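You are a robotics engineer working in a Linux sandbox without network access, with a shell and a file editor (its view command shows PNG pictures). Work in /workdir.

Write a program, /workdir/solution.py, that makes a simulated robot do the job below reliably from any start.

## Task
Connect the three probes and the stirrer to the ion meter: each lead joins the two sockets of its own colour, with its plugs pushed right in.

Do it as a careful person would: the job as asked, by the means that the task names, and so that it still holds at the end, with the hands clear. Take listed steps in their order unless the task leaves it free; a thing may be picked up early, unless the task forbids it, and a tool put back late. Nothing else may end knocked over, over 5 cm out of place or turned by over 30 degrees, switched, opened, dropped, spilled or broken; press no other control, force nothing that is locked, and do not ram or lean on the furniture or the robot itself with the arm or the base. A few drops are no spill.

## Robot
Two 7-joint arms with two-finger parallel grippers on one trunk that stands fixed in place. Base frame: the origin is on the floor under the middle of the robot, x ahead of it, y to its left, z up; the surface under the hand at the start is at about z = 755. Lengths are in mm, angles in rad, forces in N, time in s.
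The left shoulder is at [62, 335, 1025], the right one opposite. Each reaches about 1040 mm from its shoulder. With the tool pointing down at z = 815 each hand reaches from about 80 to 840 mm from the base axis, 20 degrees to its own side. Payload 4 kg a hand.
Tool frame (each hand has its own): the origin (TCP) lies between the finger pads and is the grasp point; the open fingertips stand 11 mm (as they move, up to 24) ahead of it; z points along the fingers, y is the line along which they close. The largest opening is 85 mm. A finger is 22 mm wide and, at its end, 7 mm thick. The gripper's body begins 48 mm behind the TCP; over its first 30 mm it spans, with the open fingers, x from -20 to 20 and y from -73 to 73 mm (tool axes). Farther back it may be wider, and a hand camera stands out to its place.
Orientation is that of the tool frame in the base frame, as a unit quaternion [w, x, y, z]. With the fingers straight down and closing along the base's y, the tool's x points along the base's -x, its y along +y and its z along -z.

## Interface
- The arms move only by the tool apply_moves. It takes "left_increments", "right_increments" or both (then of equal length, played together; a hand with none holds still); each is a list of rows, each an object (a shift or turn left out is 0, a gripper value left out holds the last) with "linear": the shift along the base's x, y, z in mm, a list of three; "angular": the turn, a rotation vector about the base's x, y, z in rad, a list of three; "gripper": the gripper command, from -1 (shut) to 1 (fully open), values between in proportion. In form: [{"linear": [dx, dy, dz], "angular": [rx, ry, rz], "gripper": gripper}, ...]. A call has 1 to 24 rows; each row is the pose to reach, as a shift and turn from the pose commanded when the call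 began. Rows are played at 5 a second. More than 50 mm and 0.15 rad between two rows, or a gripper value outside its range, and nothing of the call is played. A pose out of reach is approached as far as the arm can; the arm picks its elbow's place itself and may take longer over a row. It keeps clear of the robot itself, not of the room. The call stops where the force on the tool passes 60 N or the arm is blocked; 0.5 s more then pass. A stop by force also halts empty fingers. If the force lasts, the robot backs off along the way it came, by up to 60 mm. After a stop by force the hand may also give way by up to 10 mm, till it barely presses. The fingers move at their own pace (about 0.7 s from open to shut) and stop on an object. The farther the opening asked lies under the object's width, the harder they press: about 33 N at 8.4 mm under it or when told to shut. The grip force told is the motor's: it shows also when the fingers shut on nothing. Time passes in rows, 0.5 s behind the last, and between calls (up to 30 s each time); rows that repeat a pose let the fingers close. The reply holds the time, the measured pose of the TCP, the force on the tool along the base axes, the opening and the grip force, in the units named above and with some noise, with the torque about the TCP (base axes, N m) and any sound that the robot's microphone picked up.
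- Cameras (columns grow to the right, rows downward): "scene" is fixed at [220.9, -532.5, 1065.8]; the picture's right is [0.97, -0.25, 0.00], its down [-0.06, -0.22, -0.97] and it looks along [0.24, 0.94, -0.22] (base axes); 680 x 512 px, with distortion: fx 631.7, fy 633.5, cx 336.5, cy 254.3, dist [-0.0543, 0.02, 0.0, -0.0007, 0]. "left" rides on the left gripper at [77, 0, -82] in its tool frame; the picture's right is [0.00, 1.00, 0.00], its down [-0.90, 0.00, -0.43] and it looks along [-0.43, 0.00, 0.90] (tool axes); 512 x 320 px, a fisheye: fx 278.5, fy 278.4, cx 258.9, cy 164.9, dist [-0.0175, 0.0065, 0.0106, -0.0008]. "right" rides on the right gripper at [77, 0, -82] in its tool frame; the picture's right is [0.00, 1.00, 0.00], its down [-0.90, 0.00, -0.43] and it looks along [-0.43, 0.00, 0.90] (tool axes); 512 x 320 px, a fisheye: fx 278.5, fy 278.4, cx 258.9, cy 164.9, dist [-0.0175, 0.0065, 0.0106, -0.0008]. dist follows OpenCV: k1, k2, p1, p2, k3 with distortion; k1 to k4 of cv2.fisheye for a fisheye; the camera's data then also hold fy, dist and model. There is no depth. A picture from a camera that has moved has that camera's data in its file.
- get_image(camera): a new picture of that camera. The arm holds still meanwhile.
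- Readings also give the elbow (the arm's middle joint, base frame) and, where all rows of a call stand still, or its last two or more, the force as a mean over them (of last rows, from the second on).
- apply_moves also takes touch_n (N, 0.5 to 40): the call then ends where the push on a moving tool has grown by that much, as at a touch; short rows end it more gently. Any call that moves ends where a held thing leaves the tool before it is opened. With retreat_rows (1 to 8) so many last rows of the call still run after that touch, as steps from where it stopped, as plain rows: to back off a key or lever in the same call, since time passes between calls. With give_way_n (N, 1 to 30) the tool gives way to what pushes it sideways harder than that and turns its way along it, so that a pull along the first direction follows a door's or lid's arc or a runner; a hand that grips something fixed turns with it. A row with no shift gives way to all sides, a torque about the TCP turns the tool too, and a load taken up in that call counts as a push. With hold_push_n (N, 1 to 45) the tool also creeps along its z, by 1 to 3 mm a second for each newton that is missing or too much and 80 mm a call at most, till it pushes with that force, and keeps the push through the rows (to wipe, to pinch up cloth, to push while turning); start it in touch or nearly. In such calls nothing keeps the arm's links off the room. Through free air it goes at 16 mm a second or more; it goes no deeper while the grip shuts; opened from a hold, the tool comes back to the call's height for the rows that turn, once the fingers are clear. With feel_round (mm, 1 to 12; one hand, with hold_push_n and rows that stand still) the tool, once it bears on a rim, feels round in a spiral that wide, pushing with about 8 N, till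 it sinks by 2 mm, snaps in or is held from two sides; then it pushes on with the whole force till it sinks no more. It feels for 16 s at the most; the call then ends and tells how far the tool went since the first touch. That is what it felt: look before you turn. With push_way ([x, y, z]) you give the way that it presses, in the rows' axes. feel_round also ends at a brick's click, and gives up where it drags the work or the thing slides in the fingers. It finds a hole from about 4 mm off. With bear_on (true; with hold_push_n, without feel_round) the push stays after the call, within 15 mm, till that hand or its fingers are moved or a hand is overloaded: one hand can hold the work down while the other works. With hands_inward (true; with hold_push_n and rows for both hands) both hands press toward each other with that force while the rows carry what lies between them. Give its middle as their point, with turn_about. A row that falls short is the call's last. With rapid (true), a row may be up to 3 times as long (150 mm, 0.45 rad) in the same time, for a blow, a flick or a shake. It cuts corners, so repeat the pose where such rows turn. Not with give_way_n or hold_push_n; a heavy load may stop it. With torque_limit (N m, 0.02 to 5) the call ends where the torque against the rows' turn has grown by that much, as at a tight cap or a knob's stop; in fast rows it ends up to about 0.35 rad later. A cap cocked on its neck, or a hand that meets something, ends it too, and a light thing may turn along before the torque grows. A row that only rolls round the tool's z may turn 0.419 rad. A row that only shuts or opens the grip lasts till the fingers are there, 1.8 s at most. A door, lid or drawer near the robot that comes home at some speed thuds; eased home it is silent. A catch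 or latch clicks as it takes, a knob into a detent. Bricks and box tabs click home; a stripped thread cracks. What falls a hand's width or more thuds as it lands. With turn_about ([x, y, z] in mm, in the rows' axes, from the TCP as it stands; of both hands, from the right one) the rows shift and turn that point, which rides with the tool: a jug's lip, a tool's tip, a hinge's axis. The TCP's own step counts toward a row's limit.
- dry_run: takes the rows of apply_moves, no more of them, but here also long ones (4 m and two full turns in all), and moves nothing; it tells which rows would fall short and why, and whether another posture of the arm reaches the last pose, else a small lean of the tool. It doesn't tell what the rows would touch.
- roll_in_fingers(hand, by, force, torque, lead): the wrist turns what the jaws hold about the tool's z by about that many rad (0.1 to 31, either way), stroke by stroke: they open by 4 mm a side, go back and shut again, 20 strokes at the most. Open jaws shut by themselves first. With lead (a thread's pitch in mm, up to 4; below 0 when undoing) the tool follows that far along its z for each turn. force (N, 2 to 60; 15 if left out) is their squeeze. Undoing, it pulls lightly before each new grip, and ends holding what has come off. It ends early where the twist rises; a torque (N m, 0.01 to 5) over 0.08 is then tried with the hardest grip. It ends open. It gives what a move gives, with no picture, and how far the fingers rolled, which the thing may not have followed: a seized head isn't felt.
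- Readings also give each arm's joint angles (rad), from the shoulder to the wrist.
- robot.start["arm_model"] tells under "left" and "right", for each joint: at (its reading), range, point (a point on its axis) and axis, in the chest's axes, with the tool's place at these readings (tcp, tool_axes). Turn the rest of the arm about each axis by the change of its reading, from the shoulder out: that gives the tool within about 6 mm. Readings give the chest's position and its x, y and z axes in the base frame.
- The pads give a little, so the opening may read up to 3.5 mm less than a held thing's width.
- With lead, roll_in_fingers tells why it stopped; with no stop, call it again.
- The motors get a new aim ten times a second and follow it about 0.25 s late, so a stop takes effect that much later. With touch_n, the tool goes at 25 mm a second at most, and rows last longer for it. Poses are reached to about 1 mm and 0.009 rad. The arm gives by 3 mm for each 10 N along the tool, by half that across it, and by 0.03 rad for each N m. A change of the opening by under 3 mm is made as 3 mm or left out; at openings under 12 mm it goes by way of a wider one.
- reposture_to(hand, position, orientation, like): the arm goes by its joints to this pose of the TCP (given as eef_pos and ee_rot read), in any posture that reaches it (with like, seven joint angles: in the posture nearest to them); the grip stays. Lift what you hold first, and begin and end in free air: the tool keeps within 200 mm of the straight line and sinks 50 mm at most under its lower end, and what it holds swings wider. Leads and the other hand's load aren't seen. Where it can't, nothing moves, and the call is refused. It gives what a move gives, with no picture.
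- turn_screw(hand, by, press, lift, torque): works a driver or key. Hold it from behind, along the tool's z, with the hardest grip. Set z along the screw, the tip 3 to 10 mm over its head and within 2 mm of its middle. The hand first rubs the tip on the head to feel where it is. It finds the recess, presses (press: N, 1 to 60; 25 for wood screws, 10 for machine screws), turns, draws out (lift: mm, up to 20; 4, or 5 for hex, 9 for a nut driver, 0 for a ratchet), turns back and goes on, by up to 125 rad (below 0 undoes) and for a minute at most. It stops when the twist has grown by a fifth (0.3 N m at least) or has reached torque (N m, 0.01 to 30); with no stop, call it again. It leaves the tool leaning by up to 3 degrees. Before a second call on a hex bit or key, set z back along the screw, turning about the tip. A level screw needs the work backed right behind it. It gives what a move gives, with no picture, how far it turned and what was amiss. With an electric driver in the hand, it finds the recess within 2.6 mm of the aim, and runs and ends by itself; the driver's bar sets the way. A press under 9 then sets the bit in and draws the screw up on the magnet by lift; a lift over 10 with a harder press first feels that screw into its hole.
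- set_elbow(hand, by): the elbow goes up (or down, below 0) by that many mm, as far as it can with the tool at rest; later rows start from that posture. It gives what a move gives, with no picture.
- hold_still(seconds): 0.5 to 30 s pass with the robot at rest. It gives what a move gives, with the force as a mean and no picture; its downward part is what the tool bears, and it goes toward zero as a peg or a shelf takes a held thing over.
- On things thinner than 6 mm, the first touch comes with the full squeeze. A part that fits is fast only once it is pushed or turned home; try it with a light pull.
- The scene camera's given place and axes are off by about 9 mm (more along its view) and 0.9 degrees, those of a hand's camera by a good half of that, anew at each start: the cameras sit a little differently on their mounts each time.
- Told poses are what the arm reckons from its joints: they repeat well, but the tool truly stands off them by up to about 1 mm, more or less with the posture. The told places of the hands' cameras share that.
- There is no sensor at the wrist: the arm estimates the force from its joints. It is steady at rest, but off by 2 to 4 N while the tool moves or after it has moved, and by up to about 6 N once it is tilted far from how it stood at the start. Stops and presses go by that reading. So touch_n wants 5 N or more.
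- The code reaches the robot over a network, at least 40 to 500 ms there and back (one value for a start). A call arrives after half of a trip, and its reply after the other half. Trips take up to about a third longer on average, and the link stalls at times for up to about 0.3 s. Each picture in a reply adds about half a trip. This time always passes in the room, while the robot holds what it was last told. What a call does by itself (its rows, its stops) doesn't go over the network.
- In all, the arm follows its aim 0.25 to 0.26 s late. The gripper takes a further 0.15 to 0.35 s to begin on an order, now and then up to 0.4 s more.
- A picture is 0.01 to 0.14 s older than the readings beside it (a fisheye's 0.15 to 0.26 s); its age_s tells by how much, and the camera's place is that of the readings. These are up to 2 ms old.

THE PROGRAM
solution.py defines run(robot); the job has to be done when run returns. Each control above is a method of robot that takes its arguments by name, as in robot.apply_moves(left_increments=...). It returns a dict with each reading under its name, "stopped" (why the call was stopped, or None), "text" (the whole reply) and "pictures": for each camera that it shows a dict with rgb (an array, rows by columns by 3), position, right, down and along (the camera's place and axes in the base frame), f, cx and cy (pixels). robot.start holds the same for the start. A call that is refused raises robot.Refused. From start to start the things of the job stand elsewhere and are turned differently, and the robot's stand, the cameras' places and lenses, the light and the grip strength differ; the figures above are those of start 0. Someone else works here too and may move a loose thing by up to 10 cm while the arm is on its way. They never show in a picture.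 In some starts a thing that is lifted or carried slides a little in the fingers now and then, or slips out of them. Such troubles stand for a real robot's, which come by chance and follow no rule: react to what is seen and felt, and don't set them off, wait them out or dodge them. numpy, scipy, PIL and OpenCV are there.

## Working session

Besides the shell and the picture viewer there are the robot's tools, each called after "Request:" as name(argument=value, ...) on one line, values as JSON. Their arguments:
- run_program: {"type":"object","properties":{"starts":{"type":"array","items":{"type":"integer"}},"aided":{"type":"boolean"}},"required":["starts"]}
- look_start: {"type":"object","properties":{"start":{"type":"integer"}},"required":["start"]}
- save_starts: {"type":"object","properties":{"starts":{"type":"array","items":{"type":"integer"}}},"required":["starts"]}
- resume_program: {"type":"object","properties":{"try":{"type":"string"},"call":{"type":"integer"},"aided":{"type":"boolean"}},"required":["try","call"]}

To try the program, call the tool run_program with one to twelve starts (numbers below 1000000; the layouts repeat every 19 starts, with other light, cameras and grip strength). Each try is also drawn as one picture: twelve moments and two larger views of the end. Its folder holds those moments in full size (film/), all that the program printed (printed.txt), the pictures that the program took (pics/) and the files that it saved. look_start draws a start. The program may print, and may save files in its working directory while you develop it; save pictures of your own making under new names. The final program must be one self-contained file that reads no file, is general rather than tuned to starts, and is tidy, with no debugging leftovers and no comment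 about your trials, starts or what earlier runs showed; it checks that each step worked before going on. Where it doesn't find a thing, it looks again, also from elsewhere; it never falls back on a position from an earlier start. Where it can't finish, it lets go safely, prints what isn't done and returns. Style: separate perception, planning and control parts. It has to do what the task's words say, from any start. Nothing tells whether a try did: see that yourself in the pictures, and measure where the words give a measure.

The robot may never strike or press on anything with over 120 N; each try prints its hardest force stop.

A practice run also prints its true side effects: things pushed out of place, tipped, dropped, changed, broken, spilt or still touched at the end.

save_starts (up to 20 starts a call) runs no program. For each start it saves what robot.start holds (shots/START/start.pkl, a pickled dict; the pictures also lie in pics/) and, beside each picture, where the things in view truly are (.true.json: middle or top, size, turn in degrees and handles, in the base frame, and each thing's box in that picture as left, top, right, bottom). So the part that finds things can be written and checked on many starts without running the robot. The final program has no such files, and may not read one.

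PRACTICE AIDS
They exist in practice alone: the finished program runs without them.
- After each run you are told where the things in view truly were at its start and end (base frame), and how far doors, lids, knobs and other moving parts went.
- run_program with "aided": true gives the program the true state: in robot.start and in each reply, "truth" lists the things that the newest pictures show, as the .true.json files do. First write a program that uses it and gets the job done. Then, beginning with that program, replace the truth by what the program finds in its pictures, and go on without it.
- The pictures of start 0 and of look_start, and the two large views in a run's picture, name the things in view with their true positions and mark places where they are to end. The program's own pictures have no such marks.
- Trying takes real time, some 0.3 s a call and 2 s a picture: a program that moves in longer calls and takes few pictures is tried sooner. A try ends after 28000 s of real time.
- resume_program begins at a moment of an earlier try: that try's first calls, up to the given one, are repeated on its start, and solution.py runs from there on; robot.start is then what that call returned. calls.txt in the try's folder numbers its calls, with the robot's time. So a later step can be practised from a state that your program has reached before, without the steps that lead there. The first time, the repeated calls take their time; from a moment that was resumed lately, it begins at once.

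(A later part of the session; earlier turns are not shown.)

Request:
run_program(starts=[3,0,1,10,17,14], aided=true)

```text
start 3: the program ran to its end; ended at 1797 s after 1015 calls; force stops 0; side effects: none; picture: runs/016_start3/film.png
truly, at the start (base frame, mm): yellow lead middle [355.0, 147.0, 758.0]; yellow lead plug middle [365.0, -94.0, 761.0], turned 2.0 degrees; yellow lead plug middle [348.0, 389.0, 761.0], turned 2.0 degrees; blue lead middle [377.0, 254.0, 758.0]; blue lead plug middle [378.0, 12.0, 761.0], turned 0.0 degrees; blue lead plug middle [380.0, 495.0, 761.0], turned 0.0 degrees; red lead middle [442.0, 233.0, 758.0]; red lead plug middle [452.0, -9.0, 761.0], turned 2.0 degrees; red lead plug middle [437.0, 474.0, 761.0], turned 2.0 degrees; green lead middle [485.0, 152.0, 758.0]; green lead plug middle [466.0, -89.0, 761.0], turned -5.0 degrees; green lead plug middle [508.0, 392.0, 761.0], turned -5.0 degrees; autosampler drawer middle [603.0, -202.0, 959.0], slid to 0.0 (shut 0.0, open 150.0); liquid chromatograph power switch middle [525.0, -110.0, 809.0], turned to 24.0 degrees (shut 0.0, open 24.0); liquid chromatograph pump key middle [526.0, -170.0, 838.0], slid to -0.0 (shut 0.0, open 3.0); liquid chromatograph prime key middle [526.0, -220.0, 838.0], slid to -0.0 (shut 0.0, open 3.0)
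truly, at the end (base frame, mm): yellow lead middle [412.0, 165.0, 764.0]; yellow lead plug middle [562.0, 65.0, 789.0], turned 43.0 degrees; yellow lead plug middle [345.0, 379.0, 761.0], turned 15.0 degrees; blue lead middle [405.0, 194.0, 760.0]; blue lead plug middle [559.0, 85.0, 761.0], turned -82.0 degrees; blue lead plug middle [396.0, 414.0, 761.0], turned -10.0 degrees; red lead middle [419.0, 151.0, 759.0]; red lead plug middle [478.0, -47.0, 762.0], turned 144.0 degrees; red lead plug middle [439.0, 386.0, 761.0], turned -3.0 degrees; green lead middle [456.0, 186.0, 760.0]; green lead plug middle [554.0, 117.0, 761.0], turned 111.0 degrees; green lead plug middle [512.0, 390.0, 761.0], turned -18.0 degrees; autosampler drawer middle [603.0, -202.0, 959.0], slid to 0.0 (shut 0.0, open 150.0); liquid chromatograph pump key middle [526.0, -170.0, 838.0], slid to -0.0 (shut 0.0, open 3.0); liquid chromatograph power switch middle [525.0, -110.0, 809.0], turned to 24.0 degrees (shut 0.0, open 24.0); liquid chromatograph purge dial middle [504.0, -370.0, 825.0], turned to 0.0 degrees (shut 0.0, open 90.0)
truly, parts that move: autosampler drawer slides from 0 (shut) to 150 (open) mm: 0 at the start, 0 to 0 on the way, 0 at the end; liquid chromatograph power switch turns from 0 (shut) to 24 (open) degrees: 24 at the start, 24 to 24 on the way, 24 at the end; liquid chromatograph pump key slides from 0 (shut) to 3 (open) mm: -0 at the start, -0 to -0 on the way, -0 at the end; liquid chromatograph prime key slides from 0 (shut) to 3 (open) mm: -0 at the start, -0 to -0 on the way, -0 at the end; liquid chromatograph stop key slides from 0 (shut) to 3 (open) mm: -0 at the start, -0 to -0 on the way, -0 at the end; liquid chromatograph inject key slides from 0 (shut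) to 3 (open) mm: -0 at the start, -0 to -0 on the way, -0 at the end; liquid chromatograph purge dial turns from 0 (shut) to 90 (open) degrees: 0 at the start, 0 to 0 on the way, 0 at the end

start 0: the program ran to its end; ended at 1542 s after 987 calls; force stops 0; side effects: none; picture: runs/016_start0/film.png
truly, at the start (base frame, mm): yellow lead middle [411.0, 228.0, 758.0]; yellow lead plug middle [406.0, -14.0, 761.0], turned -1.0 degrees; yellow lead plug middle [421.0, 470.0, 761.0], turned -2.0 degrees; blue lead middle [462.0, 272.0, 758.0]; blue lead plug middle [455.0, 30.0, 761.0], turned -2.0 degrees; blue lead plug middle [473.0, 513.0, 761.0], turned -2.0 degrees; red lead middle [526.0, 190.0, 759.0]; red lead plug middle [527.0, -49.0, 761.0], turned 2.0 degrees; red lead plug middle [533.0, 428.0, 761.0], turned -9.0 degrees; green lead middle [506.0, 245.0, 758.0]; green lead plug middle [510.0, 6.0, 761.0], turned 10.0 degrees; green lead plug middle [520.0, 486.0, 761.0], turned -2.0 degrees; autosampler drawer middle [653.0, -152.0, 959.0], slid to 0.0 (shut 0.0, open 150.0); liquid chromatograph pump key middle [576.0, -120.0, 838.0], slid to -0.0 (shut 0.0, open 3.0); liquid chromatograph power switch middle [575.0, -60.0, 809.0], turned to 24.0 degrees (shut 0.0, open 24.0); liquid chromatograph prime key middle [576.0, -170.0, 838.0], slid to -0.0 (shut 0.0, open 3.0)
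truly, at the end (base frame, mm): yellow lead middle [510.0, 212.0, 764.0]; yellow lead plug middle [667.0, 70.0, 789.0], turned 30.0 degrees; yellow lead plug middle [425.0, 435.0, 761.0], turned 15.0 degrees; blue lead middle [504.0, 301.0, 763.0]; blue lead plug middle [646.0, 160.0, 789.0], turned 96.0 degrees; blue lead plug middle [477.0, 530.0, 761.0], turned -9.0 degrees; red lead middle [518.0, 189.0, 758.0]; red lead plug middle [578.0, 21.0, 761.0], turned 80.0 degrees; red lead plug middle [545.0, 417.0, 761.0], turned -4.0 degrees; green lead middle [533.0, 264.0, 763.0]; green lead plug middle [656.0, 115.0, 789.0], turned 87.0 degrees; green lead plug middle [527.0, 496.0, 761.0], turned -12.0 degrees; liquid chromatograph prime key middle [576.0, -170.0, 838.0], slid to -0.0 (shut 0.0, open 3.0); autosampler drawer middle [653.0, -152.0, 959.0], slid to 0.0 (shut 0.0, open 150.0); liquid chromatograph pump key middle [576.0, -120.0, 838.0], slid to -0.0 (shut 0.0, open 3.0); liquid chromatograph purge dial middle [554.0, -320.0, 825.0], turned to 0.0 degrees (shut 0.0, open 90.0)
truly, parts that move: autosampler drawer slides from 0 (shut) to 150 (open) mm: 0 at the start, 0 to 0 on the way, 0 at the end; liquid chromatograph pump key slides from 0 (shut) to 3 (open) mm: -0 at the start, -0 to -0 on the way, -0 at the end; liquid chromatograph power switch turns from 0 (shut) to 24 (open) degrees: 24 at the start, 24 to 24 on the way, 24 at the end; liquid chromatograph prime key slides from 0 (shut) to 3 (open) mm: -0 at the start, -0 to -0 on the way, -0 at the end; liquid chromatograph stop key slides from 0 (shut) to 3 (open) mm: -0 at the start, -0 to -0 on the way, -0 at the end; liquid chromatograph inject key slides from 0 (shut) to 3 (open)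 mm: -0 at the start, -0 to -0 on the way, -0 at the end; column cabinet drawer slides from 0 (shut) to 360 (open) mm: 0 at the start, 0 to 0 on the way, 0 at the end; liquid chromatograph purge dial turns from 0 (shut) to 90 (open) degrees: 0 at the start, 0 to 0 on the way, 0 at the end

start 1: the program ran to its end; ended at 929 s after 407 calls; force stops 0; side effects: none; picture: runs/016_start1/film.png
truly, at the start (base frame, mm): yellow lead middle [372.0, 78.0, 758.0]; yellow lead plug middle [371.0, -164.0, 761.0], turned -2.0 degrees; yellow lead plug middle [383.0, 320.0, 761.0], turned -1.0 degrees; blue lead middle [342.0, 213.0, 758.0]; blue lead plug middle [343.0, -29.0, 761.0], turned 0.0 degrees; blue lead plug middle [345.0, 454.0, 761.0], turned 0.0 degrees; red lead middle [403.0, 169.0, 758.0]; red lead plug middle [393.0, -73.0, 761.0], turned -4.0 degrees; red lead plug middle [413.0, 411.0, 761.0], turned -3.0 degrees; green lead middle [437.0, 209.0, 758.0]; green lead plug middle [424.0, -32.0, 761.0], turned -4.0 degrees; green lead plug middle [455.0, 450.0, 761.0], turned -3.0 degrees; liquid chromatograph power switch middle [475.0, -160.0, 809.0], turned to 24.0 degrees (shut 0.0, open 24.0); liquid chromatograph pump key middle [476.0, -220.0, 838.0], slid to -0.0 (shut 0.0, open 3.0); autosampler drawer middle [553.0, -252.0, 959.0], slid to 0.0 (shut 0.0, open 150.0); liquid chromatograph prime key middle [476.0, -270.0, 838.0], slid to -0.0 (shut 0.0, open 3.0)
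truly, at the end (base frame, mm): yellow lead middle [372.0, 78.0, 758.0]; yellow lead plug middle [371.0, -164.0, 761.0], turned -2.0 degrees; yellow lead plug middle [383.0, 320.0, 761.0], turned -1.0 degrees; blue lead middle [342.0, 213.0, 758.0]; blue lead plug middle [343.0, -29.0, 761.0], turned 0.0 degrees; blue lead plug middle [345.0, 454.0, 761.0], turned 0.0 degrees; red lead middle [403.0, 169.0, 758.0]; red lead plug middle [393.0, -73.0, 761.0], turned -4.0 degrees; red lead plug middle [413.0, 411.0, 761.0], turned -3.0 degrees; green lead middle [437.0, 209.0, 758.0]; green lead plug middle [424.0, -32.0, 761.0], turned -4.0 degrees; green lead plug middle [455.0, 450.0, 761.0], turned -3.0 degrees; autosampler drawer middle [553.0, -252.0, 959.0], slid to 0.0 (shut 0.0, open 150.0); liquid chromatograph pump key middle [476.0, -220.0, 838.0], slid to -0.0 (shut 0.0, open 3.0); liquid chromatograph prime key middle [476.0, -270.0, 838.0], slid to -0.0 (shut 0.0, open 3.0); liquid chromatograph power switch middle [475.0, -160.0, 809.0], turned to 24.0 degrees (shut 0.0, open 24.0)
truly, parts that move: liquid chromatograph power switch turns from 0 (shut) to 24 (open) degrees: 24 at the start, 24 to 24 on the way, 24 at the end; liquid chromatograph pump key slides from 0 (shut) to 3 (open) mm: -0 at the start, -0 to -0 on the way, -0 at the end; autosampler drawer slides from 0 (shut) to 150 (open) mm: 0 at the start, 0 to 0 on the way, 0 at the end; liquid chromatograph prime key slides from 0 (shut) to 3 (open) mm: -0 at the start, -0 to -0 on the way, -0 at the end; liquid chromatograph stop key slides from 0 (shut) to 3 (open) mm: -0 at the start, -0 to -0 on the way, -0 at the end; liquid chromatograph inject key slides from 0 (shut) to 3 (open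) mm: -0 at the start, -0 to -0 on the way, -0 at the end; column cabinet drawer slides from 0 (shut) to 360 (open) mm: 0 at the start, 0 to 0 on the way, 0 at the end

start 10: the program ran to its end; ended at 1649 s after 1085 calls; force stops 0; side effects: none; picture: runs/016_start10/film.png
truly, at the start (base frame, mm): yellow lead middle [448.0, 204.0, 758.0]; yellow lead plug middle [430.0, -37.0, 761.0], turned -4.0 degrees; yellow lead plug middle [470.0, 445.0, 761.0], turned -5.0 degrees; blue lead middle [520.0, 160.0, 759.0]; blue lead plug middle [505.0, -81.0, 761.0], turned -9.0 degrees; blue lead plug middle [524.0, 400.0, 761.0], turned -4.0 degrees; red lead middle [514.0, 85.0, 758.0]; red lead plug middle [451.0, -145.0, 761.0], turned -16.0 degrees; red lead plug middle [550.0, 321.0, 761.0], turned -5.0 degrees; green lead middle [562.0, 91.0, 758.0]; green lead plug middle [519.0, -147.0, 761.0], turned -11.0 degrees; green lead plug middle [609.0, 328.0, 761.0], turned -11.0 degrees; liquid chromatograph power switch middle [625.0, -160.0, 809.0], turned to 24.0 degrees (shut 0.0, open 24.0); liquid chromatograph pump key middle [626.0, -220.0, 838.0], slid to -0.0 (shut 0.0, open 3.0); autosampler drawer middle [703.0, -252.0, 959.0], slid to 0.0 (shut 0.0, open 150.0); liquid chromatograph prime key middle [626.0, -270.0, 838.0], slid to -0.0 (shut 0.0, open 3.0)
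truly, at the end (base frame, mm): yellow lead middle [575.0, 157.0, 766.0]; yellow lead plug middle [726.0, 7.0, 789.0], turned 39.0 degrees; yellow lead plug middle [482.0, 378.0, 762.0], turned -162.0 degrees; blue lead middle [498.0, 230.0, 758.0]; blue lead plug middle [653.0, 158.0, 762.0], turned -167.0 degrees; blue lead plug middle [528.0, 420.0, 761.0], turned -35.0 degrees; red lead middle [535.0, 101.0, 759.0]; red lead plug middle [637.0, -28.0, 761.0], turned 97.0 degrees; red lead plug middle [557.0, 328.0, 761.0], turned -4.0 degrees; green lead middle [575.0, 126.0, 759.0]; green lead plug middle [648.0, 114.0, 761.0], turned 142.0 degrees; green lead plug middle [606.0, 325.0, 761.0], turned -179.0 degrees; liquid chromatograph pump key middle [626.0, -220.0, 838.0], slid to -0.0 (shut 0.0, open 3.0); liquid chromatograph prime key middle [626.0, -270.0, 838.0], slid to -0.0 (shut 0.0, open 3.0); autosampler drawer middle [703.0, -252.0, 959.0], slid to 0.0 (shut 0.0, open 150.0); liquid chromatograph power switch middle [625.0, -160.0, 809.0], turned to 24.0 degrees (shut 0.0, open 24.0)
truly, parts that move: liquid chromatograph power switch turns from 0 (shut) to 24 (open) degrees: 24 at the start, 24 to 24 on the way, 24 at the end; liquid chromatograph pump key slides from 0 (shut) to 3 (open) mm: -0 at the start, -0 to -0 on the way, -0 at the end; autosampler drawer slides from 0 (shut) to 150 (open) mm: 0 at the start, 0 to 0 on the way, 0 at the end; liquid chromatograph prime key slides from 0 (shut) to 3 (open) mm: -0 at the start, -0 to -0 on the way, -0 at the end; liquid chromatograph stop key slides from 0 (shut) to 3 (open) mm: -0 at the start, -0 to -0 on the way, -0 at the end; liquid chromatograph inject key slides from 0 (shut) to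 3 (open) mm: -0 at the start, -0 to -0 on the way, -0 at the end; column cabinet drawer slides from 0 (shut) to 360 (open) mm: 0 at the start, 0 to 0 on the way, 0 at the end; liquid chromatograph purge dial turns from 0 (shut) to 90 (open) degrees: 0 at the start, 0 to 0 on the way, 0 at the end

start 17: the program ran to its end; ended at 794 s after 489 calls; force stops 0; side effects: im yellow lead b on the floor; picture: runs/016_start17/film.png
truly, at the start (base frame, mm): yellow lead middle [286.0, 127.0, 758.0]; yellow lead plug middle [302.0, -114.0, 761.0], turned 3.0 degrees; yellow lead plug middle [275.0, 369.0, 761.0], turned 3.0 degrees; blue lead middle [318.0, 226.0, 758.0]; blue lead plug middle [333.0, -16.0, 761.0], turned 3.0 degrees; blue lead plug middle [307.0, 467.0, 761.0], turned 3.0 degrees; red lead middle [391.0, 179.0, 758.0]; red lead plug middle [387.0, -63.0, 761.0], turned -1.0 degrees; red lead plug middle [399.0, 421.0, 761.0], turned -1.0 degrees; green lead middle [453.0, 260.0, 758.0]; green lead plug middle [448.0, 18.0, 761.0], turned -1.0 degrees; green lead plug middle [462.0, 501.0, 761.0], turned -1.0 degrees; liquid chromatograph power switch middle [475.0, -110.0, 809.0], turned to 24.0 degrees (shut 0.0, open 24.0); liquid chromatograph pump key middle [476.0, -170.0, 838.0], slid to -0.0 (shut 0.0, open 3.0); ion meter middle [584.0, 114.0, 794.0], turned -97.0 degrees; autosampler drawer middle [553.0, -202.0, 959.0], slid to 0.0 (shut 0.0, open 150.0)
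truly, at the end (base frame, mm): yellow lead middle [166.0, 228.0, 31.0]; yellow lead plug middle [139.0, 96.0, 50.0], turned 39.0 degrees; blue lead middle [326.0, 272.0, 763.0]; blue lead plug middle [495.0, 171.0, 789.0], turned 11.0 degrees; blue lead plug middle [311.0, 479.0, 761.0], turned -19.0 degrees; red lead middle [397.0, 193.0, 765.0]; red lead plug middle [497.0, 33.0, 789.0], turned 63.0 degrees; red lead plug middle [395.0, 429.0, 761.0], turned 178.0 degrees; green lead middle [453.0, 260.0, 758.0]; green lead plug middle [448.0, 18.0, 761.0], turned -2.0 degrees; green lead plug middle [462.0, 501.0, 761.0], turned -2.0 degrees; autosampler drawer middle [553.0, -202.0, 959.0], slid to 0.0 (shut 0.0, open 150.0); liquid chromatograph prime key middle [476.0, -220.0, 838.0], slid to -0.0 (shut 0.0, open 3.0); liquid chromatograph pump key middle [476.0, -170.0, 838.0], slid to -0.0 (shut 0.0, open 3.0); liquid chromatograph power switch middle [475.0, -110.0, 809.0], turned to 24.0 degrees (shut 0.0, open 24.0); liquid chromatograph purge dial middle [454.0, -370.0, 825.0], turned to 0.0 degrees (shut 0.0, open 90.0)
truly, parts that move: liquid chromatograph power switch turns from 0 (shut) to 24 (open) degrees: 24 at the start, 24 to 24 on the way, 24 at the end; liquid chromatograph pump key slides from 0 (shut) to 3 (open) mm: -0 at the start, -0 to -0 on the way, -0 at the end; autosampler drawer slides from 0 (shut) to 150 (open) mm: 0 at the start, 0 to 0 on the way, 0 at the end; liquid chromatograph prime key slides from 0 (shut) to 3 (open) mm: -0 at the start, -0 to -0 on the way, -0 at the end; liquid chromatograph stop key slides from 0 (shut) to 3 (open) mm: -0 at the start, -0 to -0 on the way, -0 at the end; liquid chromatograph inject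 key slides from 0 (shut) to 3 (open) mm: -0 at the start, -0 to -0 on the way, -0 at the end; liquid chromatograph purge dial turns from 0 (shut) to 90 (open) degrees: 0 at the start, 0 to 0 on the way, 0 at the end

start 14: the program ran to its end; ended at 11 s after 6 calls; force stops 0; side effects: none; picture: runs/016_start14/film.png
truly, at the start (base frame, mm): yellow lead middle [437.0, 85.0, 758.0]; yellow lead plug middle [438.0, -155.0, 761.0], turned 2.0 degrees; yellow lead plug middle [488.0, 317.0, 761.0], turned 70.0 degrees; blue lead middle [491.0, 70.0, 757.0]; blue lead plug middle [539.0, -166.0, 761.0], turned 16.0 degrees; blue lead plug middle [448.0, 307.0, 761.0], turned 3.0 degrees; red lead middle [506.0, 151.0, 758.0]; red lead plug middle [498.0, -89.0, 761.0], turned 7.0 degrees; red lead plug middle [519.0, 393.0, 761.0], turned -1.0 degrees; green lead middle [545.0, 154.0, 758.0]; green lead plug middle [537.0, -88.0, 761.0], turned -2.0 degrees; green lead plug middle [556.0, 395.0, 761.0], turned -2.0 degrees; autosampler drawer middle [653.0, -252.0, 959.0], slid to 0.0 (shut 0.0, open 150.0); liquid chromatograph pump key middle [576.0, -220.0, 838.0], slid to -0.0 (shut 0.0, open 3.0); liquid chromatograph power switch middle [575.0, -160.0, 809.0], turned to 24.0 degrees (shut 0.0, open 24.0); liquid chromatograph stop key middle [576.0, -415.0, 1103.0], slid to -0.0 (shut 0.0, open 3.0)
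truly, at the end (base frame, mm): yellow lead middle [437.0, 85.0, 758.0]; yellow lead plug middle [438.0, -155.0, 761.0], turned 2.0 degrees; yellow lead plug middle [488.0, 317.0, 761.0], turned 70.0 degrees; blue lead middle [491.0, 70.0, 757.0]; blue lead plug middle [539.0, -166.0, 761.0], turned 16.0 degrees; blue lead plug middle [448.0, 307.0, 761.0], turned 3.0 degrees; red lead middle [506.0, 151.0, 758.0]; red lead plug middle [498.0, -89.0, 761.0], turned 7.0 degrees; red lead plug middle [519.0, 393.0, 761.0], turned -1.0 degrees; green lead middle [545.0, 154.0, 758.0]; green lead plug middle [537.0, -88.0, 761.0], turned -2.0 degrees; green lead plug middle [556.0, 395.0, 761.0], turned -2.0 degrees; liquid chromatograph stop key middle [576.0, -415.0, 1103.0], slid to -0.0 (shut 0.0, open 3.0); liquid chromatograph inject key middle [576.0, -415.0, 1139.0], slid to -0.0 (shut 0.0, open 3.0); liquid chromatograph pump key middle [576.0, -220.0, 838.0], slid to -0.0 (shut 0.0, open 3.0); autosampler drawer middle [653.0, -252.0, 959.0], slid to 0.0 (shut 0.0, open 150.0)
truly, parts that move: autosampler drawer slides from 0 (shut) to 150 (open) mm: 0 at the start, 0 to 0 on the way, 0 at the end; liquid chromatograph pump key slides from 0 (shut) to 3 (open) mm: -0 at the start, -0 to -0 on the way, -0 at the end; liquid chromatograph power switch turns from 0 (shut) to 24 (open) degrees: 24 at the start, 24 to 24 on the way, 24 at the end; liquid chromatograph stop key slides from 0 (shut) to 3 (open) mm: -0 at the start, -0 to -0 on the way, -0 at the end; liquid chromatograph prime key slides from 0 (shut) to 3 (open) mm: -0 at the start, -0 to -0 on the way, -0 at the end; liquid chromatograph inject key slides from 0 (shut) to 3 (open) mm: -0 at the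 start, -0 to -0 on the way, -0 at the end
```

```bash
cd /workdir; head -c 7000 runs/016_start0/debug.txt; echo; echo ----- 1; head -30 runs/016_start1/debug.txt; echo ---- 14; cat runs/016_start14/debug.txt; ls -la --time-style=full-iso runs/016_start*/log.pkl runs/016_start*/solution.py
```

```text
[4] right ion meter [620. 155.] -15 0.95
[4] right chromatograph [569. -41.] 0 1.0
[11] left probe stand [590. 392.] 6 0.99
[25] MOVED ion meter [620. 155.] [629. 161.] 3
[43] left mount [-3.4 -1.6  1.9] [-0.2  0.   0.1] [585.8 388.1] 7.3
[63] right mount [6.5 6.1 2.8] [ 0.  -0.1  0.2] [628.6 160.7] -12.3
[67]    blue [454.9  30.6] -91 cost 0.0
[67]    green [510.    5.6] -80 cost 0.2
[67]    yellow [405.9 -14. ] -89 cost 0.0
[67]    red [526.7 -50.1] -92 cost 4.0
[70] pick right blue [455.  30.] -94 tilt/skew [25.  0.] 0.0 cost 0.0 T [455.0, 30.0, 761.0] -2.0 90
[77]    height -0.0 opening 12.0 grip 33.1
[83]    sight moved [-0.2  0.1] -0.0 ['0', '1', '2', '3', 'blue', 'green', 'red', 'yellow']
[86]    aim ['blue', 'green', 'yellow'] moved [ 0.2 -0.3  0. ] [ 1.   1.  -0.1  1.   0.6  0.7 -1.6] tool y [-0.2 -0.9 -0.3]
[89]    feel 0 0 tip [ 2.6 -0.1  0.2] F [-3.3  0.6  0.1] T(ax,side,top) [ 0.6 -0.9  0.4] tilt 89
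[99]    push 3.0@4 3.5@7 4.2@7 4.4@9 5.1@10 6.3@11 6.3@12 7.7@13 8.3@13 snap 10.0@15 tip [10.  -0.3  0.1] F [-15.2  -5.2  -6.3] T(ax,side,top) [ 0.4 -0.4  0.1] tilt 87
[108]    green [509.9   5.7] -83 cost 0.2
[108]    yellow [405.6 -14. ] -90 cost 0.0
[108]    red [526.7 -50.2] -91 cost 4.0
[111] pick right green [509.9   5.6] -81 tilt/skew [25.  0.] 0.0 cost 0.0 T [510.0, 6.0, 761.0] 10.0 90
[118]    height 0.2 opening 12.0 grip 32.8
[124]    sight moved [-0.3  0.9] -0.4 ['0', '1', '2', 'green', 'red', 'yellow']
[127]    aim ['green', 'red', 'yellow'] moved [-0.2 -0.1  0. ] [ 1.   1.1 -0.1  1.   0.6  0.9 -1.5] tool y [-0.2 -1.  -0.1]
[132]    feel 0 0 tip [2.6 0.3 0.2] F [-7.1 -1.   1.4] T(ax,side,top) [ 0.9 -0.3 -0.3] tilt 90
[141]    push 2.9@7 3.8@9 4.3@11 4.5@12 5.0@14 5.3@15 5.7@17 9.7@14 snap 9.7@18 tip [9.7 0.5 0.2] F [-18.1  -5.8  -5.7] T(ax,side,top) [ 0.1 -0.3  0.2] tilt 88
[150]    yellow [405.3 -14. ] -86 cost 0.0
[150]    red [526.5 -50.2] -94 cost 4.0
[153] pick right yellow [406.  -13.2] -93 tilt/skew [25.  0.] 0.0 cost 0.0 T [406.0, -14.0, 761.0] -2.0 90
[159]    height 0.1 opening 12.0 grip 32.7
[161]    held: back 25.8 side 0.2 opening 12.0 T(ax,side,top) [ 0.  -0.1  0.1] tilt 90
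[165]    sight moved [-0.4  0.1] -0.3 ['0', '1', '2', 'red', 'yellow']
[168]    aim ['red', 'yellow'] moved [ 0.2 -0.   0. ] [ 1.   1.  -0.   1.1  0.6  0.9 -1.5] tool y [-0.2 -1.   0. ]
[171]    feel 0 0 tip [2.5 0.3 0.1] F [-6.5 -2.   0.2] T(ax,side,top) [ 0.6 -0.2 -0.3] tilt 89
[179]    push 3.0@9 3.3@9 4.1@11 4.4@13 4.9@15 7.6@14 8.7@15 snap 10.4@18 tip [10.4  1.7 -0. ] F [-17.6  -2.3  -4.2] T(ax,side,top) [ 0.1 -0.5  0.3] tilt 88
[188]    red [526.6 -50.1] -93 cost 4.0
[192] pick right red [526.7 -51.3] -92 tilt/skew [50. 10.] 0.0 cost 4.0 T [527.0, -49.0, 761.0] -3.0 90
[198]    height 0.0 opening 12.0 grip 32.5
[200] SETBACK the red plug has to be taken anew
[200] lay down at [465.1 -37.8 779.2] -82
the red plug has to be taken anew
[210]    red [466.5 -50.2] -81 cost 0.0
[213] pick right red [466.9 -49.4] -82 tilt/skew [25.  0.] 0.0 cost 0.0 T [467.0, -49.0, 761.0] 8.0 90
[219]    height 0.1 opening 12.0 grip 33.0
[226]    sight moved [-0.8 -1. ] 0.2 ['0', '1', 'red']
[230]    aim ['red'] moved [ 0.3 -0.5  0. ] [ 0.9  0.9 -0.1  1.3  0.6  0.8 -1.6] tool y [-0.2 -1.  -0. ]
[232]    feel 0 0 tip [2.4 0.3 1. ] F [-4.5  2.1 -0.9] T(ax,side,top) [ 0.5 -1.2 -0.2] tilt 88
[241]    push 3.5@6 3.8@8 3.9@9 4.5@11 4.8@13 5.0@13 6.8@14 9.9@13 16.6@7 tip [16.6  7.5  1.8] F [-6.8  1.4 -3.9] T(ax,side,top) [ 0.4 -0.2 -1.2] tilt 85
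[243] SETBACK the red plug does not go into the ion meter
[243] lay down at [562.   73.7 781.7] -12
the red plug does not go into the ion meter
[256]    red [575.   70.7] -11 cost 0.0
[260] pick right red [573.3  71. ] -10 tilt/skew [25.  0.] 0.0 cost 0.0 T [573.0, 71.0, 761.0] 80.0 90
[266]    height 0.1 opening 12.0 grip 33.4
[271]    sight moved [-3.  -4.3] 0.5 ['0', '1', 'red']
[275]    aim ['red'] moved [ 0.1 -0.1  0. ] [ 0.9  0.9 -0.1  1.3  0.6  0.8 -1.6] tool y [-0.2 -1.   0. ]
[280]    feel 0 0 tip [2.5 0.4 0.4] F [-5.1  0.5  0.1] T(ax,side,top) [ 0.7 -1.  -0.5] tilt 90
[288]    push 2.7@6 3.8@8 4.1@9 4.6@12 7.6@8 10.0@8 12.1@9 14.2@11 tip [14.2  5.7  1.4] F [-11.3  -0.4  -2.8] T(ax,side,top) [ 0.4 -0.6 -0.8] tilt 86
[290] SETBACK the red plug does not go into the ion meter
[290] lay down at [542.5  84.9 781.7] -12
the red plug does not go into the ion meter
[300]    red [555.2  81.9] -5 cost 0.0
[305] pick right red [554.2  81.7] -7 tilt/skew [25.  0.] 0.0 cost 0.0 T [554.0, 82.0, 761.0] 84.0 90
[312]    height 0.1 opening 12.0 grip 32.7
[317]    sight moved [ 1.8 -5.2] 2.6 ['0', '1', '2', '3', 'red']
[321]    aim ['red'] moved [ 0.5 -0.2  0. ] [ 0.9  0.9 -0.1  1.4  0.7  0.8 -1.5] tool y [-0.2 -1.   0. ]
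[324]    feel 0 0 tip [ 2.4 -0.1  1.4] F [-6.1  0.5  1.3] T(ax,side,top) [ 0.8 -0.2 -0.5] tilt 87
[333]    push 3.4@7 3.8@9 4.1@10 4.4@11 7.2@10 8.4@10 11.1@11 12.6@12 14.7@10 tip [14.7  6.1  1.8] F [-9.6  2.4 -2. ] T(ax,side,top) [ 0.7 -0.5 -0.1] tilt 86
[336] SETBACK the red plug does not go into the ion meter
[336] lay down at [546.6  73.7 781.7] -10
the red plug does not go into the ion meter
[346]    red [560.2  71.4] -10 cost 0.0
[350] pick right red [559.   71.2] -9 tilt/skew [25.  0.] 0.0 cost 0.0 T [559.0, 72.0, 761.0] 81.0 90
[357]    height -0.0 opening 12.0 grip 32.4
[362]    sight moved [ 3.3 -6.5] 3.2 ['0', '1', '2', 'red']
[366]    aim ['red'] moved [ 0.5 -0.4  0. ] [ 0.8  0.9 -0.1  1.4  0.7  0.7 -1.5] tool y [-0.1 -1.   0. ]
[371]    feel 0 0 tip [2.4 0.2 0. ] F [-5.4  0.4 -0.7] T(ax,side,top) [ 1.3 -0.2 -0.2] tilt 90
[381]    push 3.4@5 3.4@5 4.1@9 4.2@10 7.5@8 7.5@10 9.4@9 11.1@10 13.0@9 15.4@10 tip [15.4  6.7  1.8] F [-9.6  0.9 -4.3] T(ax,side,top) [ 1.   0.1 -1.1] tilt 86
[383] SETBACK the red plug does not go into the ion meter
[383] lay down at [555.2  63.4 781.7] -6
the red plug does not go into the ion meter
[397]    red [567.7  62. ] -8 cost 0.0
[402] pick right red [566.4  62. ] -9 tilt/skew [25.  0.] 0.0 cost 0.0 T [566.0, 62.0, 761.0] 83.0 90
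[408]    height 0.1 opening 12.0 grip 32.9
[413]    sight moved [ 6.8 -9. ] 2.8 ['0', '1', '2', '3', 'red']
[417]    aim ['red'] moved [0.2 0.2 0. ] [ 0.8  0.8 -0.1  1.5  0.7  0.7 -1.4] tool y [-0.1 -1.   0. ]
[419]    feel 0 0 tip [2.3 0.  1. ] F [-3.   3.  -1.6] T(ax,side,top) [ 0.2  0.3 -0.1] tilt 88
[430]    push 2.9@4 3.5@5 3.7@6 4.2@8 5.1@7 7.1@8 10.3@6 10.2@8 12.7@7 12.7@9 14.4@7 tip [14.4  7.3  2.4] F [-7.   0.2 -4.7] T(ax,side,top) [ 0.5 -0.8 -0.7] tilt 84
[432] SETBACK the red plug does not go into the ion meter
[432] lay down at [565.2  53.1 781.7] -4
the red plug does not go into the ion meter
[445]    red [580.7  49.6] -13 cost 0.0
[449] pick right red [579.4  50.1] -12 tilt/skew [25.  0.] 0.0 cost 0.0 T [579.0, 50.0, 761.0] 77.0 90
[455]    height -0.0 opening 12.0 grip 32.6
[460]    sight moved [ 3.7 -7.1] 3.3 ['0', '1', '2', '3', 'red']
[464]    aim ['red'] moved [ 0.5 -0.6  0. ] [ 0.8  0.8 -0.1  1.5  0.7  0.6 -1.4] tool y [-0. -1. -0.]
[467]    feel 0 0 ti
----- 1
[3] right ion meter [527.  44.] 12 0.95
[3] right chromatograph [ 473. -140.] 0 0.99
[10] left probe stand [500. 284.] 15 0.93
[40] left mount [-3.6 -3.4 -6. ] [-0.3  0.2 -0.2] [497.3 283.2] 14.1
[61] right ion meter [527.  44.] 12 0.95
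the right camera could not be checked on the ion meter
[79] right ion meter [530.  44.] 15 0.95
the right camera could not be checked on the ion meter
[97] right ion meter [530.  44.] 15 0.95
the right camera could not be checked on the ion meter
[115] right ion meter [530.  44.] 15 0.95
the right camera could not be checked on the ion meter
[133] right ion meter [527.  44.] 12 0.95
the right camera could not be checked on the ion meter
[151] right ion meter [527.  44.] 12 0.96
the right camera could not be checked on the ion meter
[169] right ion meter [530.  44.] 15 0.95
the right camera could not be checked on the ion meter
[187] right ion meter [527.  44.] 12 0.95
the right camera could not be checked on the ion meter
[205] right ion meter [530.  44.] 15 0.95
the right camera could not be checked on the ion meter
[223] right ion meter [527.  44.] 12 0.95
the right camera could not be checked on the ion meter
[241] right ion meter [530.  44.] 15 0.95
the right camera could not be checked on the ion meter
[259] right ion meter [527.  44.] 12 0.95
the right camera could not be checked on the ion meter
[277] right ion meter [527.  44.] 12 0.95
the right camera could not be checked on the ion meter
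---- 14
[4] right ion meter [608.  65.] -9 0.96
[4] right chromatograph [ 584. -137.] 0 1.0
the left arm finds no way to [ 420.  330. 1080.]
the left arm finds no way to [ 420.  330. 1080.]
the left arm finds no way to [ 420.  330. 1080.]
the left arm finds no way to [ 420.  330. 1080.]
the left arm finds no way to [ 420.  330. 1080.]
the left arm finds no way to [ 420.  330. 1080.]
the left arm finds no way to [ 420.  330. 1080.]
the left arm finds no way to [ 420.  330. 1080.]
the left arm finds no way to [ 420.  330. 1080.]
the left arm finds no way to [ 420.  330. 1080.]
the left arm finds no way to [ 420.  330. 1080.]
the left arm finds no way to [ 420.  330. 1080.]
the left arm finds no way to [ 420.  330. 1080.]
the left arm finds no way to [ 420.  330. 1080.]
the left arm finds no way to [ 420.  330. 1080.]
the left arm finds no way to [ 420.  330. 1080.]
the left arm finds no way to [ 420.  330. 1080.]
the left arm finds no way to [ 420.  330. 1080.]
the left arm finds no way to [ 420.  330. 1080.]
the left arm finds no way to [ 420.  330. 1080.]
Traceback (most recent call last):
  File "solution.py", line 1320, in run
    try: _run(_P)
         ~~~~^^^^
  File "solution.py", line 1270, in run
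    Job(robot).run()
    ~~~~~~~~~~~~~~^^
  File "solution.py", line 1265, in run
    self.take_turn(None)
    ~~~~~~~~~~~~~~^^^^^^
  File "solution.py", line 997, in take_turn
    self.working.travel(PARKED[self.working.side])
    ~~~~~~~~~~~~~~~~~~~^^^^^^^^^^^^^^^^^^^^^^^^^^^
  File "solution.py", line 922, in travel
    raise Setback(f"the {self.side} arm finds no way to {np.round(pose[0])}")
<run_path>.Setback: the left arm finds no way to [ 370.  440. 1090.]

-rw-r--r-- 1 agent agent 4748751 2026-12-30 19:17:39.239184610 +0000 runs/016_start0/log.pkl
-rw-r--r-- 1 agent agent   63373 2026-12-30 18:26:53.763440676 +0000 runs/016_start0/solution.py
-rw-r--r-- 1 agent agent 1853396 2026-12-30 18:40:02.063089406 +0000 runs/016_start1/log.pkl
-rw-r--r-- 1 agent agent   63373 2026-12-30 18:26:33.903592791 +0000 runs/016_start1/solution.py
-rw-r--r-- 1 agent agent 5211150 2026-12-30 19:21:54.531195378 +0000 runs/016_start10/log.pkl
-rw-r--r-- 1 agent agent   63373 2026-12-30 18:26:53.854655661 +0000 runs/016_start10/solution.py
-rw-r--r-- 1 agent agent   35411 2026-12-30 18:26:48.338746156 +0000 runs/016_start14/log.pkl
-rw-r--r-- 1 agent agent   63373 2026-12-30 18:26:33.848040622 +0000 runs/016_start14/solution.py
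-rw-r--r-- 1 agent agent 2292719 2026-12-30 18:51:06.831117445 +0000 runs/016_start17/log.pkl
-rw-r--r-- 1 agent agent   63373 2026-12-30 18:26:33.706989741 +0000 runs/016_start17/solution.py
-rw-r--r-- 1 agent agent 4826595 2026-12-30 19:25:13.007203749 +0000 runs/016_start3/log.pkl
-rw-r--r-- 1 agent agent   63373 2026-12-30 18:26:32.226792992 +0000 runs/016_start3/solution.py
```

```bash
cd /workdir
for s in 3 10; do echo == $s; grep -E "push|feel|SETBACK|MOVED|mount" runs/016_start$s/debug.txt | head -16 | cut -c1-200; done; echo == 17;  grep -vE "height|sight|aim " runs/016_start17/debug.txt | head -70 | cut -c1-190
```

```text
== 3
[45] left mount [-0.8 -4.4 -5.6] [-0.1  0.5 -0.1] [579.5 310.4] -0.4
[69] right mount [-0.4 -1.3 -8.6] [-0.1 -0.1  0.1] [587.4  98.4] -23.2
[93]    feel 0 0 tip [2.7 0.  0. ] F [-5.7 -1.5 -3.5] T(ax,side,top) [ 0.7 -0.4  0.7] tilt 88
[104]    push 3.1@8 3.6@8 3.8@9 4.5@11 4.8@14 4.9@15 5.5@17 7.9@16 8.3@17 9.6@17 13.0@16 tip [13.  -3.7  0.5] F [-16.3  -7.1  -6.1] T(ax,side,top) [-0.   0.   0.5] tilt 86
[107] SETBACK the blue plug does not go into the ion meter
[138]    feel 0 0 tip [ 2.5 -0.3 -0.2] F [-4.8  0.3 -2.1] T(ax,side,top) [1.3 0.  0. ] tilt 89
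[148]    push 2.6@6 3.3@7 3.6@9 4.2@11 4.7@12 4.9@13 5.5@15 8.2@14 9.2@17 snap 20.4@10 tip [20.4  5.4  0.5] F [-10.1  -0.5  -6.5] T(ax,side,top) [0.  0.1 0. ] tilt 88
[180]    feel 0 0 tip [ 1.9 -0.3  0.4] F [-0.8 -1.2  0.6] T(ax,side,top) [ 0.9 -0.3  0.3] tilt 88
[189]    push 2.4@3 2.8@4 3.2@7 3.7@8 6.7@7 8.4@9 10.7@8 12.4@9 14.0@10 tip [14.   4.8  2.1] F [-9.9  1.6 -3.2] T(ax,side,top) [ 0.5 -0.3 -0.6] tilt 84
[191] SETBACK the red plug does not go into the ion meter
[213] SETBACK the green plug has to be taken anew
[246]    feel 0 0 tip [ 2.1 -0.4 -0.1] F [-4.4 -1.5  1.2] T(ax,side,top) [1.3 0.7 0.8] tilt 88
[256]    push 3.0@4 3.1@5 3.8@6 4.0@8 4.5@11 7.8@11 7.7@13 11.7@11 11.7@13 16.5@10 tip [16.5  1.8  0.8] F [-10.2  -2.8  -3.8] T(ax,side,top) [ 1.1  0.  -0.4] tilt 86
[258] SETBACK the green plug does not go into the ion meter
[288]    feel 0 0 tip [ 1.8 -0.6  0.4] F [-5.7 -0.7 -1.5] T(ax,side,top) [1.5 0.5 0.5] tilt 88
[298]    push 2.1@6 2.8@9 2.9@10 4.9@9 7.0@10 6.9@12 8.8@10 11.2@12 12.8@12 13.9@12 tip [13.9  4.8  2.6] F [-11.9  -0.   -4.2] T(ax,side,top) [ 0.2  0.1 -0.9] tilt 83
== 10
[46] left mount [1.3 0.2 5.2] [-0.2 -0.   0.2] [689.8 280.9] 31.9
[74] right mount [  3.7  -6.2 -13.1] [0.  0.1 0.2] [691.6  89.3] -5.1
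[101]    feel 0 0 tip [4.  0.2 0.9] F [-3.1 -0.5 -1. ] T(ax,side,top) [ 1.2 -0.3 -0.1] tilt 87
[118]    push 4.9@4 5.3@5 5.8@7 6.0@8 6.3@9 6.3@10 6.7@13 6.9@14 6.8@16 8.3@16 8.9@16 9.8@17 10.9@17 11.5@16 11.5@17 12.4@17 13.7@16 tip [13.7 -2.7  0.9] F [-15.9  -4.4  -6.1] T(ax,side,top) [ 0.3 -0.
[121] SETBACK the blue plug does not go into the ion meter
[153]    feel 0 0 tip [3.3 0.4 1.3] F [-3.7  0.2 -1.3] T(ax,side,top) [ 0.8 -0.5 -0.3] tilt 87
[167]    push 3.8@5 4.9@6 5.2@7 5.3@10 5.4@11 5.9@14 5.9@15 6.0@17 6.0@19 6.2@21 7.6@20 10.1@19 10.1@20 19.5@10 tip [19.5  3.7  2.2] F [-9.9 -3.9 -7.3] T(ax,side,top) [-0.  -0.5 -0.7] tilt 84
[170] SETBACK the green plug does not go into the ion meter
[201] MOVED ion meter [692.8  88.4] [704.8  82.4] 0
[209]    feel 0 0 tip [3.9 0.2 0.3] F [-3.6 -2.4 -1.9] T(ax,side,top) [ 0.6 -0.1  0.6] tilt 89
[217]    push 4.7@4 5.3@6 5.7@7 6.2@8 6.9@8 8.0@8 9.9@8 snap 10.3@9 tip [10.3  0.7  0.2] F [-8.8 -3.5 -5.2] T(ax,side,top) [ 0.3 -0.2  0.3] tilt 88
[248]    feel 0 0 tip [ 2.6  0.3 -0.2] F [-4.8 -0.3  0.6] T(ax,side,top) [ 0.7 -0.2  0.1] tilt 89
[257]    push 3.1@5 3.5@6 3.6@8 4.5@9 6.0@9 7.9@10 8.2@11 10.6@10 13.2@9 tip [13.2  5.2  2.4] F [-9.3  0.1 -2.5] T(ax,side,top) [ 0.6 -0.2 -0.8] tilt 84
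[259] SETBACK the red plug does not go into the ion meter
[293]    feel 0 0 tip [2.9 0.5 1.1] F [-2.8  0.2 -1. ] T(ax,side,top) [ 0.8 -0.6 -0.2] tilt 87
[304]    push 3.7@5 4.1@6 4.3@8 5.0@9 5.6@10 7.5@9 8.2@9 10.5@9 12.6@9 12.6@11 15.5@8 tip [15.5  7.1  3.2] F [-8.4  0.7 -4.4] T(ax,side,top) [-0.3  0.1 -0.7] tilt 82
== 17
[3] right ion meter [500. 119.] -9 0.91
[3] right chromatograph [476. -86.] 0 0.98
[10] MOVED ion meter [500. 119.] [509. 134.] 3
[10] left probe stand [521. 350.] -3 0.97
[40] left mount [-3.7  2.2 -7.8] [ 0.2 -0.5 -0.3] [511.3 345. ] -2.1
[49] MOVED ion meter [509. 134.] [500. 122.] -3
[64] right mount [  2.4   1.  -10.1] [-0.4  0.  -0.2] [498.7 123.9] -7.4
[68]    blue [332.3 -15.8] -88 cost 0.0
[68]    green [448.3  17.8] -91 cost 10.7
[68]    yellow [ 301.4 -115.6] -88 cost 0.0
[68]    red [386.6 -64.2] -89 cost 0.0
[71] pick right blue [332.6 -16. ] -86 tilt/skew [25.  0.] 0.0 cost 0.0 T [333.0, -16.0, 761.0] 3.0 90
[89]    feel 0 0 tip [ 1.3 -0.7 -0.2] F [-5.4 -0.6 -1. ] T(ax,side,top) [ 1.1  0.4 -0.1] tilt 93
[92]    feel 0 2.5 tip [0.3 0.  2.5] F [-7.2  1.6  1.3] T(ax,side,top) [ 1.1 -0.2  0.3] tilt 93
[98]    feel 0 -2.5 tip [ 2.7 -1.1 -2.3] F [-5.5 -1.5 -2.4] T(ax,side,top) [1.7 0.5 0.2] tilt 94
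[107]    push 3.4@7 3.8@8 4.5@10 4.9@11 5.4@13 5.5@14 7.8@13 9.4@13 snap 9.4@18 tip [ 9.4 -1.1 -2.1] F [-17.7  -1.7  -4.3] T(ax,side,top) [ 1.  -0.4  0.6] tilt 93
[116]    green [448.2  17.5] -92 cost 11.8
[116]    yellow [ 301.7 -115.3] -87 cost 0.0
[116]    red [386.5 -64. ] -90 cost 0.0
[120] pick right yellow [ 301.5 -114. ] -86 tilt/skew [25.  0.] 0.0 cost 0.0 T [302.0, -114.0, 761.0] 3.0 90
[140]    feel 0 0 tip [ 2.6 -0.7  1.2] F [-3.8 -2.7 -0.5] T(ax,side,top) [ 0.9  0.3 -0.3] tilt 87
[154]    push 2.8@5 3.0@6 3.5@8 3.7@9 3.9@11 4.3@13 4.5@15 5.1@17 5.1@18 7.9@17 7.9@19 9.5@19 10.5@21 19.1@11 tip [19.1  6.2  1.2] F [-10.7  -0.4  -4.1] T(ax,side,top) [0.4 0.1 0.3] tilt 85
[158] SETBACK the yellow plug does not go into the ion meter
[158] lay down at [407.5  93.1 781.7] -8
the yellow plug does not go into the ion meter
[169]    green [448.3  17.8] -91 cost 10.5
[169]    yellow [419.4  95.4] -5 cost 0.0
[169]    red [386.5 -64. ] -90 cost 0.0
[172] pick right red [386. -63.] -90 tilt/skew [25.  0.] 0.0 cost 0.0 T [387.0, -63.0, 761.0] -1.0 90
[190]    feel 0 0 tip [ 2.4 -0.8 -0.1] F [-4.7 -2.7 -1.9] T(ax,side,top) [ 1.6  0.5 -0.2] tilt 89
[201]    push 3.4@5 3.5@6 4.1@8 4.4@9 4.5@9 4.9@11 6.6@11 7.3@10 7.9@10 9.0@10 snap 11.8@12 tip [11.8  1.4 -0.2] F [-11.7  -1.3  -5.2] T(ax,side,top) [ 1.4 -0.5  0.8] tilt 88
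[210]    green [447.9  18.1] -92 cost inf
[210]    yellow [407.2 101.9] -6 cost 0.0
[214] pick right yellow [404.5 101.7] -4 tilt/skew [25.  0.] 0.0 cost 0.0 T [406.0, 102.0, 761.0] -96.0 88
[230]    feel 0 0 tip [ 2.6 -0.3  0.9] F [-4.5 -2.5  0.3] T(ax,side,top) [ 1.1  0.2 -0. ] tilt 86
[240]    push 3.3@6 3.6@7 3.8@8 4.1@11 4.1@12 7.5@10 7.5@12 11.3@10 11.4@12 13.3@10 tip [13.3  5.2  1.3] F [-10.   -0.1  -3.2] T(ax,side,top) [0.8 1.  0.3] tilt 84
[243] SETBACK the yellow plug does not go into the ion meter
[243] lay down at [416.  108.7 781.7] -4
the yellow plug does not go into the ion meter
[253]    green [448.2  17.8] -91 cost inf
[253]    yellow [429.4 108.1] -1 cost 0.0
[257] pick right yellow [426.5 108.2] -1 tilt/skew [25.  0.] 0.0 cost 0.0 T [427.0, 109.0, 761.0] -92.0 89
[273]    feel 0 0 tip [ 2.5 -0.7  0.4] F [-2.6 -0.9 -1. ] T(ax,side,top) [ 1.  -0.1  0.6] tilt 87
[285]    push 2.9@4 3.6@6 4.1@7 4.3@8 4.5@9 4.6@10 5.9@11 5.8@12 8.7@11 10.6@10 10.6@11 13.1@10 tip [13.1  4.5  0.8] F [-10.   -0.5  -4.6] T(ax,side,top) [0.6 0.5 0.8] tilt 85
[288] SETBACK the yellow plug does not go into the ion meter
[288] lay down at [420.2 114.5 781.7] -1
the yellow plug does not go into the ion meter
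[298]    green [448.4  17.8] -91 cost inf
[298]    yellow [389.  104.6] -1 cost 3.0
[303] pick right yellow [387.5 104.5] 3 tilt/skew [38.  0.] 0.0 cost 3.0 T [387.0, 105.0, 762.0] -88.0 85
[311] SETBACK the yellow plug has to be taken anew
[311] lay down at [409.  104.1 781. ] 3
the yellow plug has to be taken anew
[322]    green [448.3  17.8] -91 cost inf
[322]    yellow [395.1 104.6] -2 cost 3.0
[327] pick right yellow [393. 104.] 0 tilt/skew [38.  0.] 0.0 cost 3.0 T [393.0, 105.0, 762.0] -90.0 87
[335]    held: back 17.0 side 0.0 opening 12.2 T(ax,side,top) [ 0.  -0.3  0.4] tilt 87
[335] SETBACK the yellow plug has to be taken anew
[335] lay down at [339.9 103.7 781. ] 0
# 339 heard: thud, thud
the yellow plug has to be taken anew
[346]    green [448.2  17.8] -91 cost inf
[350]    green [447.6  14.6] -91 cost inf
no plug to take for green, yellow
[357]    green [448.3  17.6] -92 cost inf
[361]    green [447.5  15. ] -89 cost inf
no plug to take for green, yellow
[368]    green [448.1  17.6] -92 cost inf
[372]    green [447.8  15.2] -91 cost inf
no plug to take for green, yellow
```

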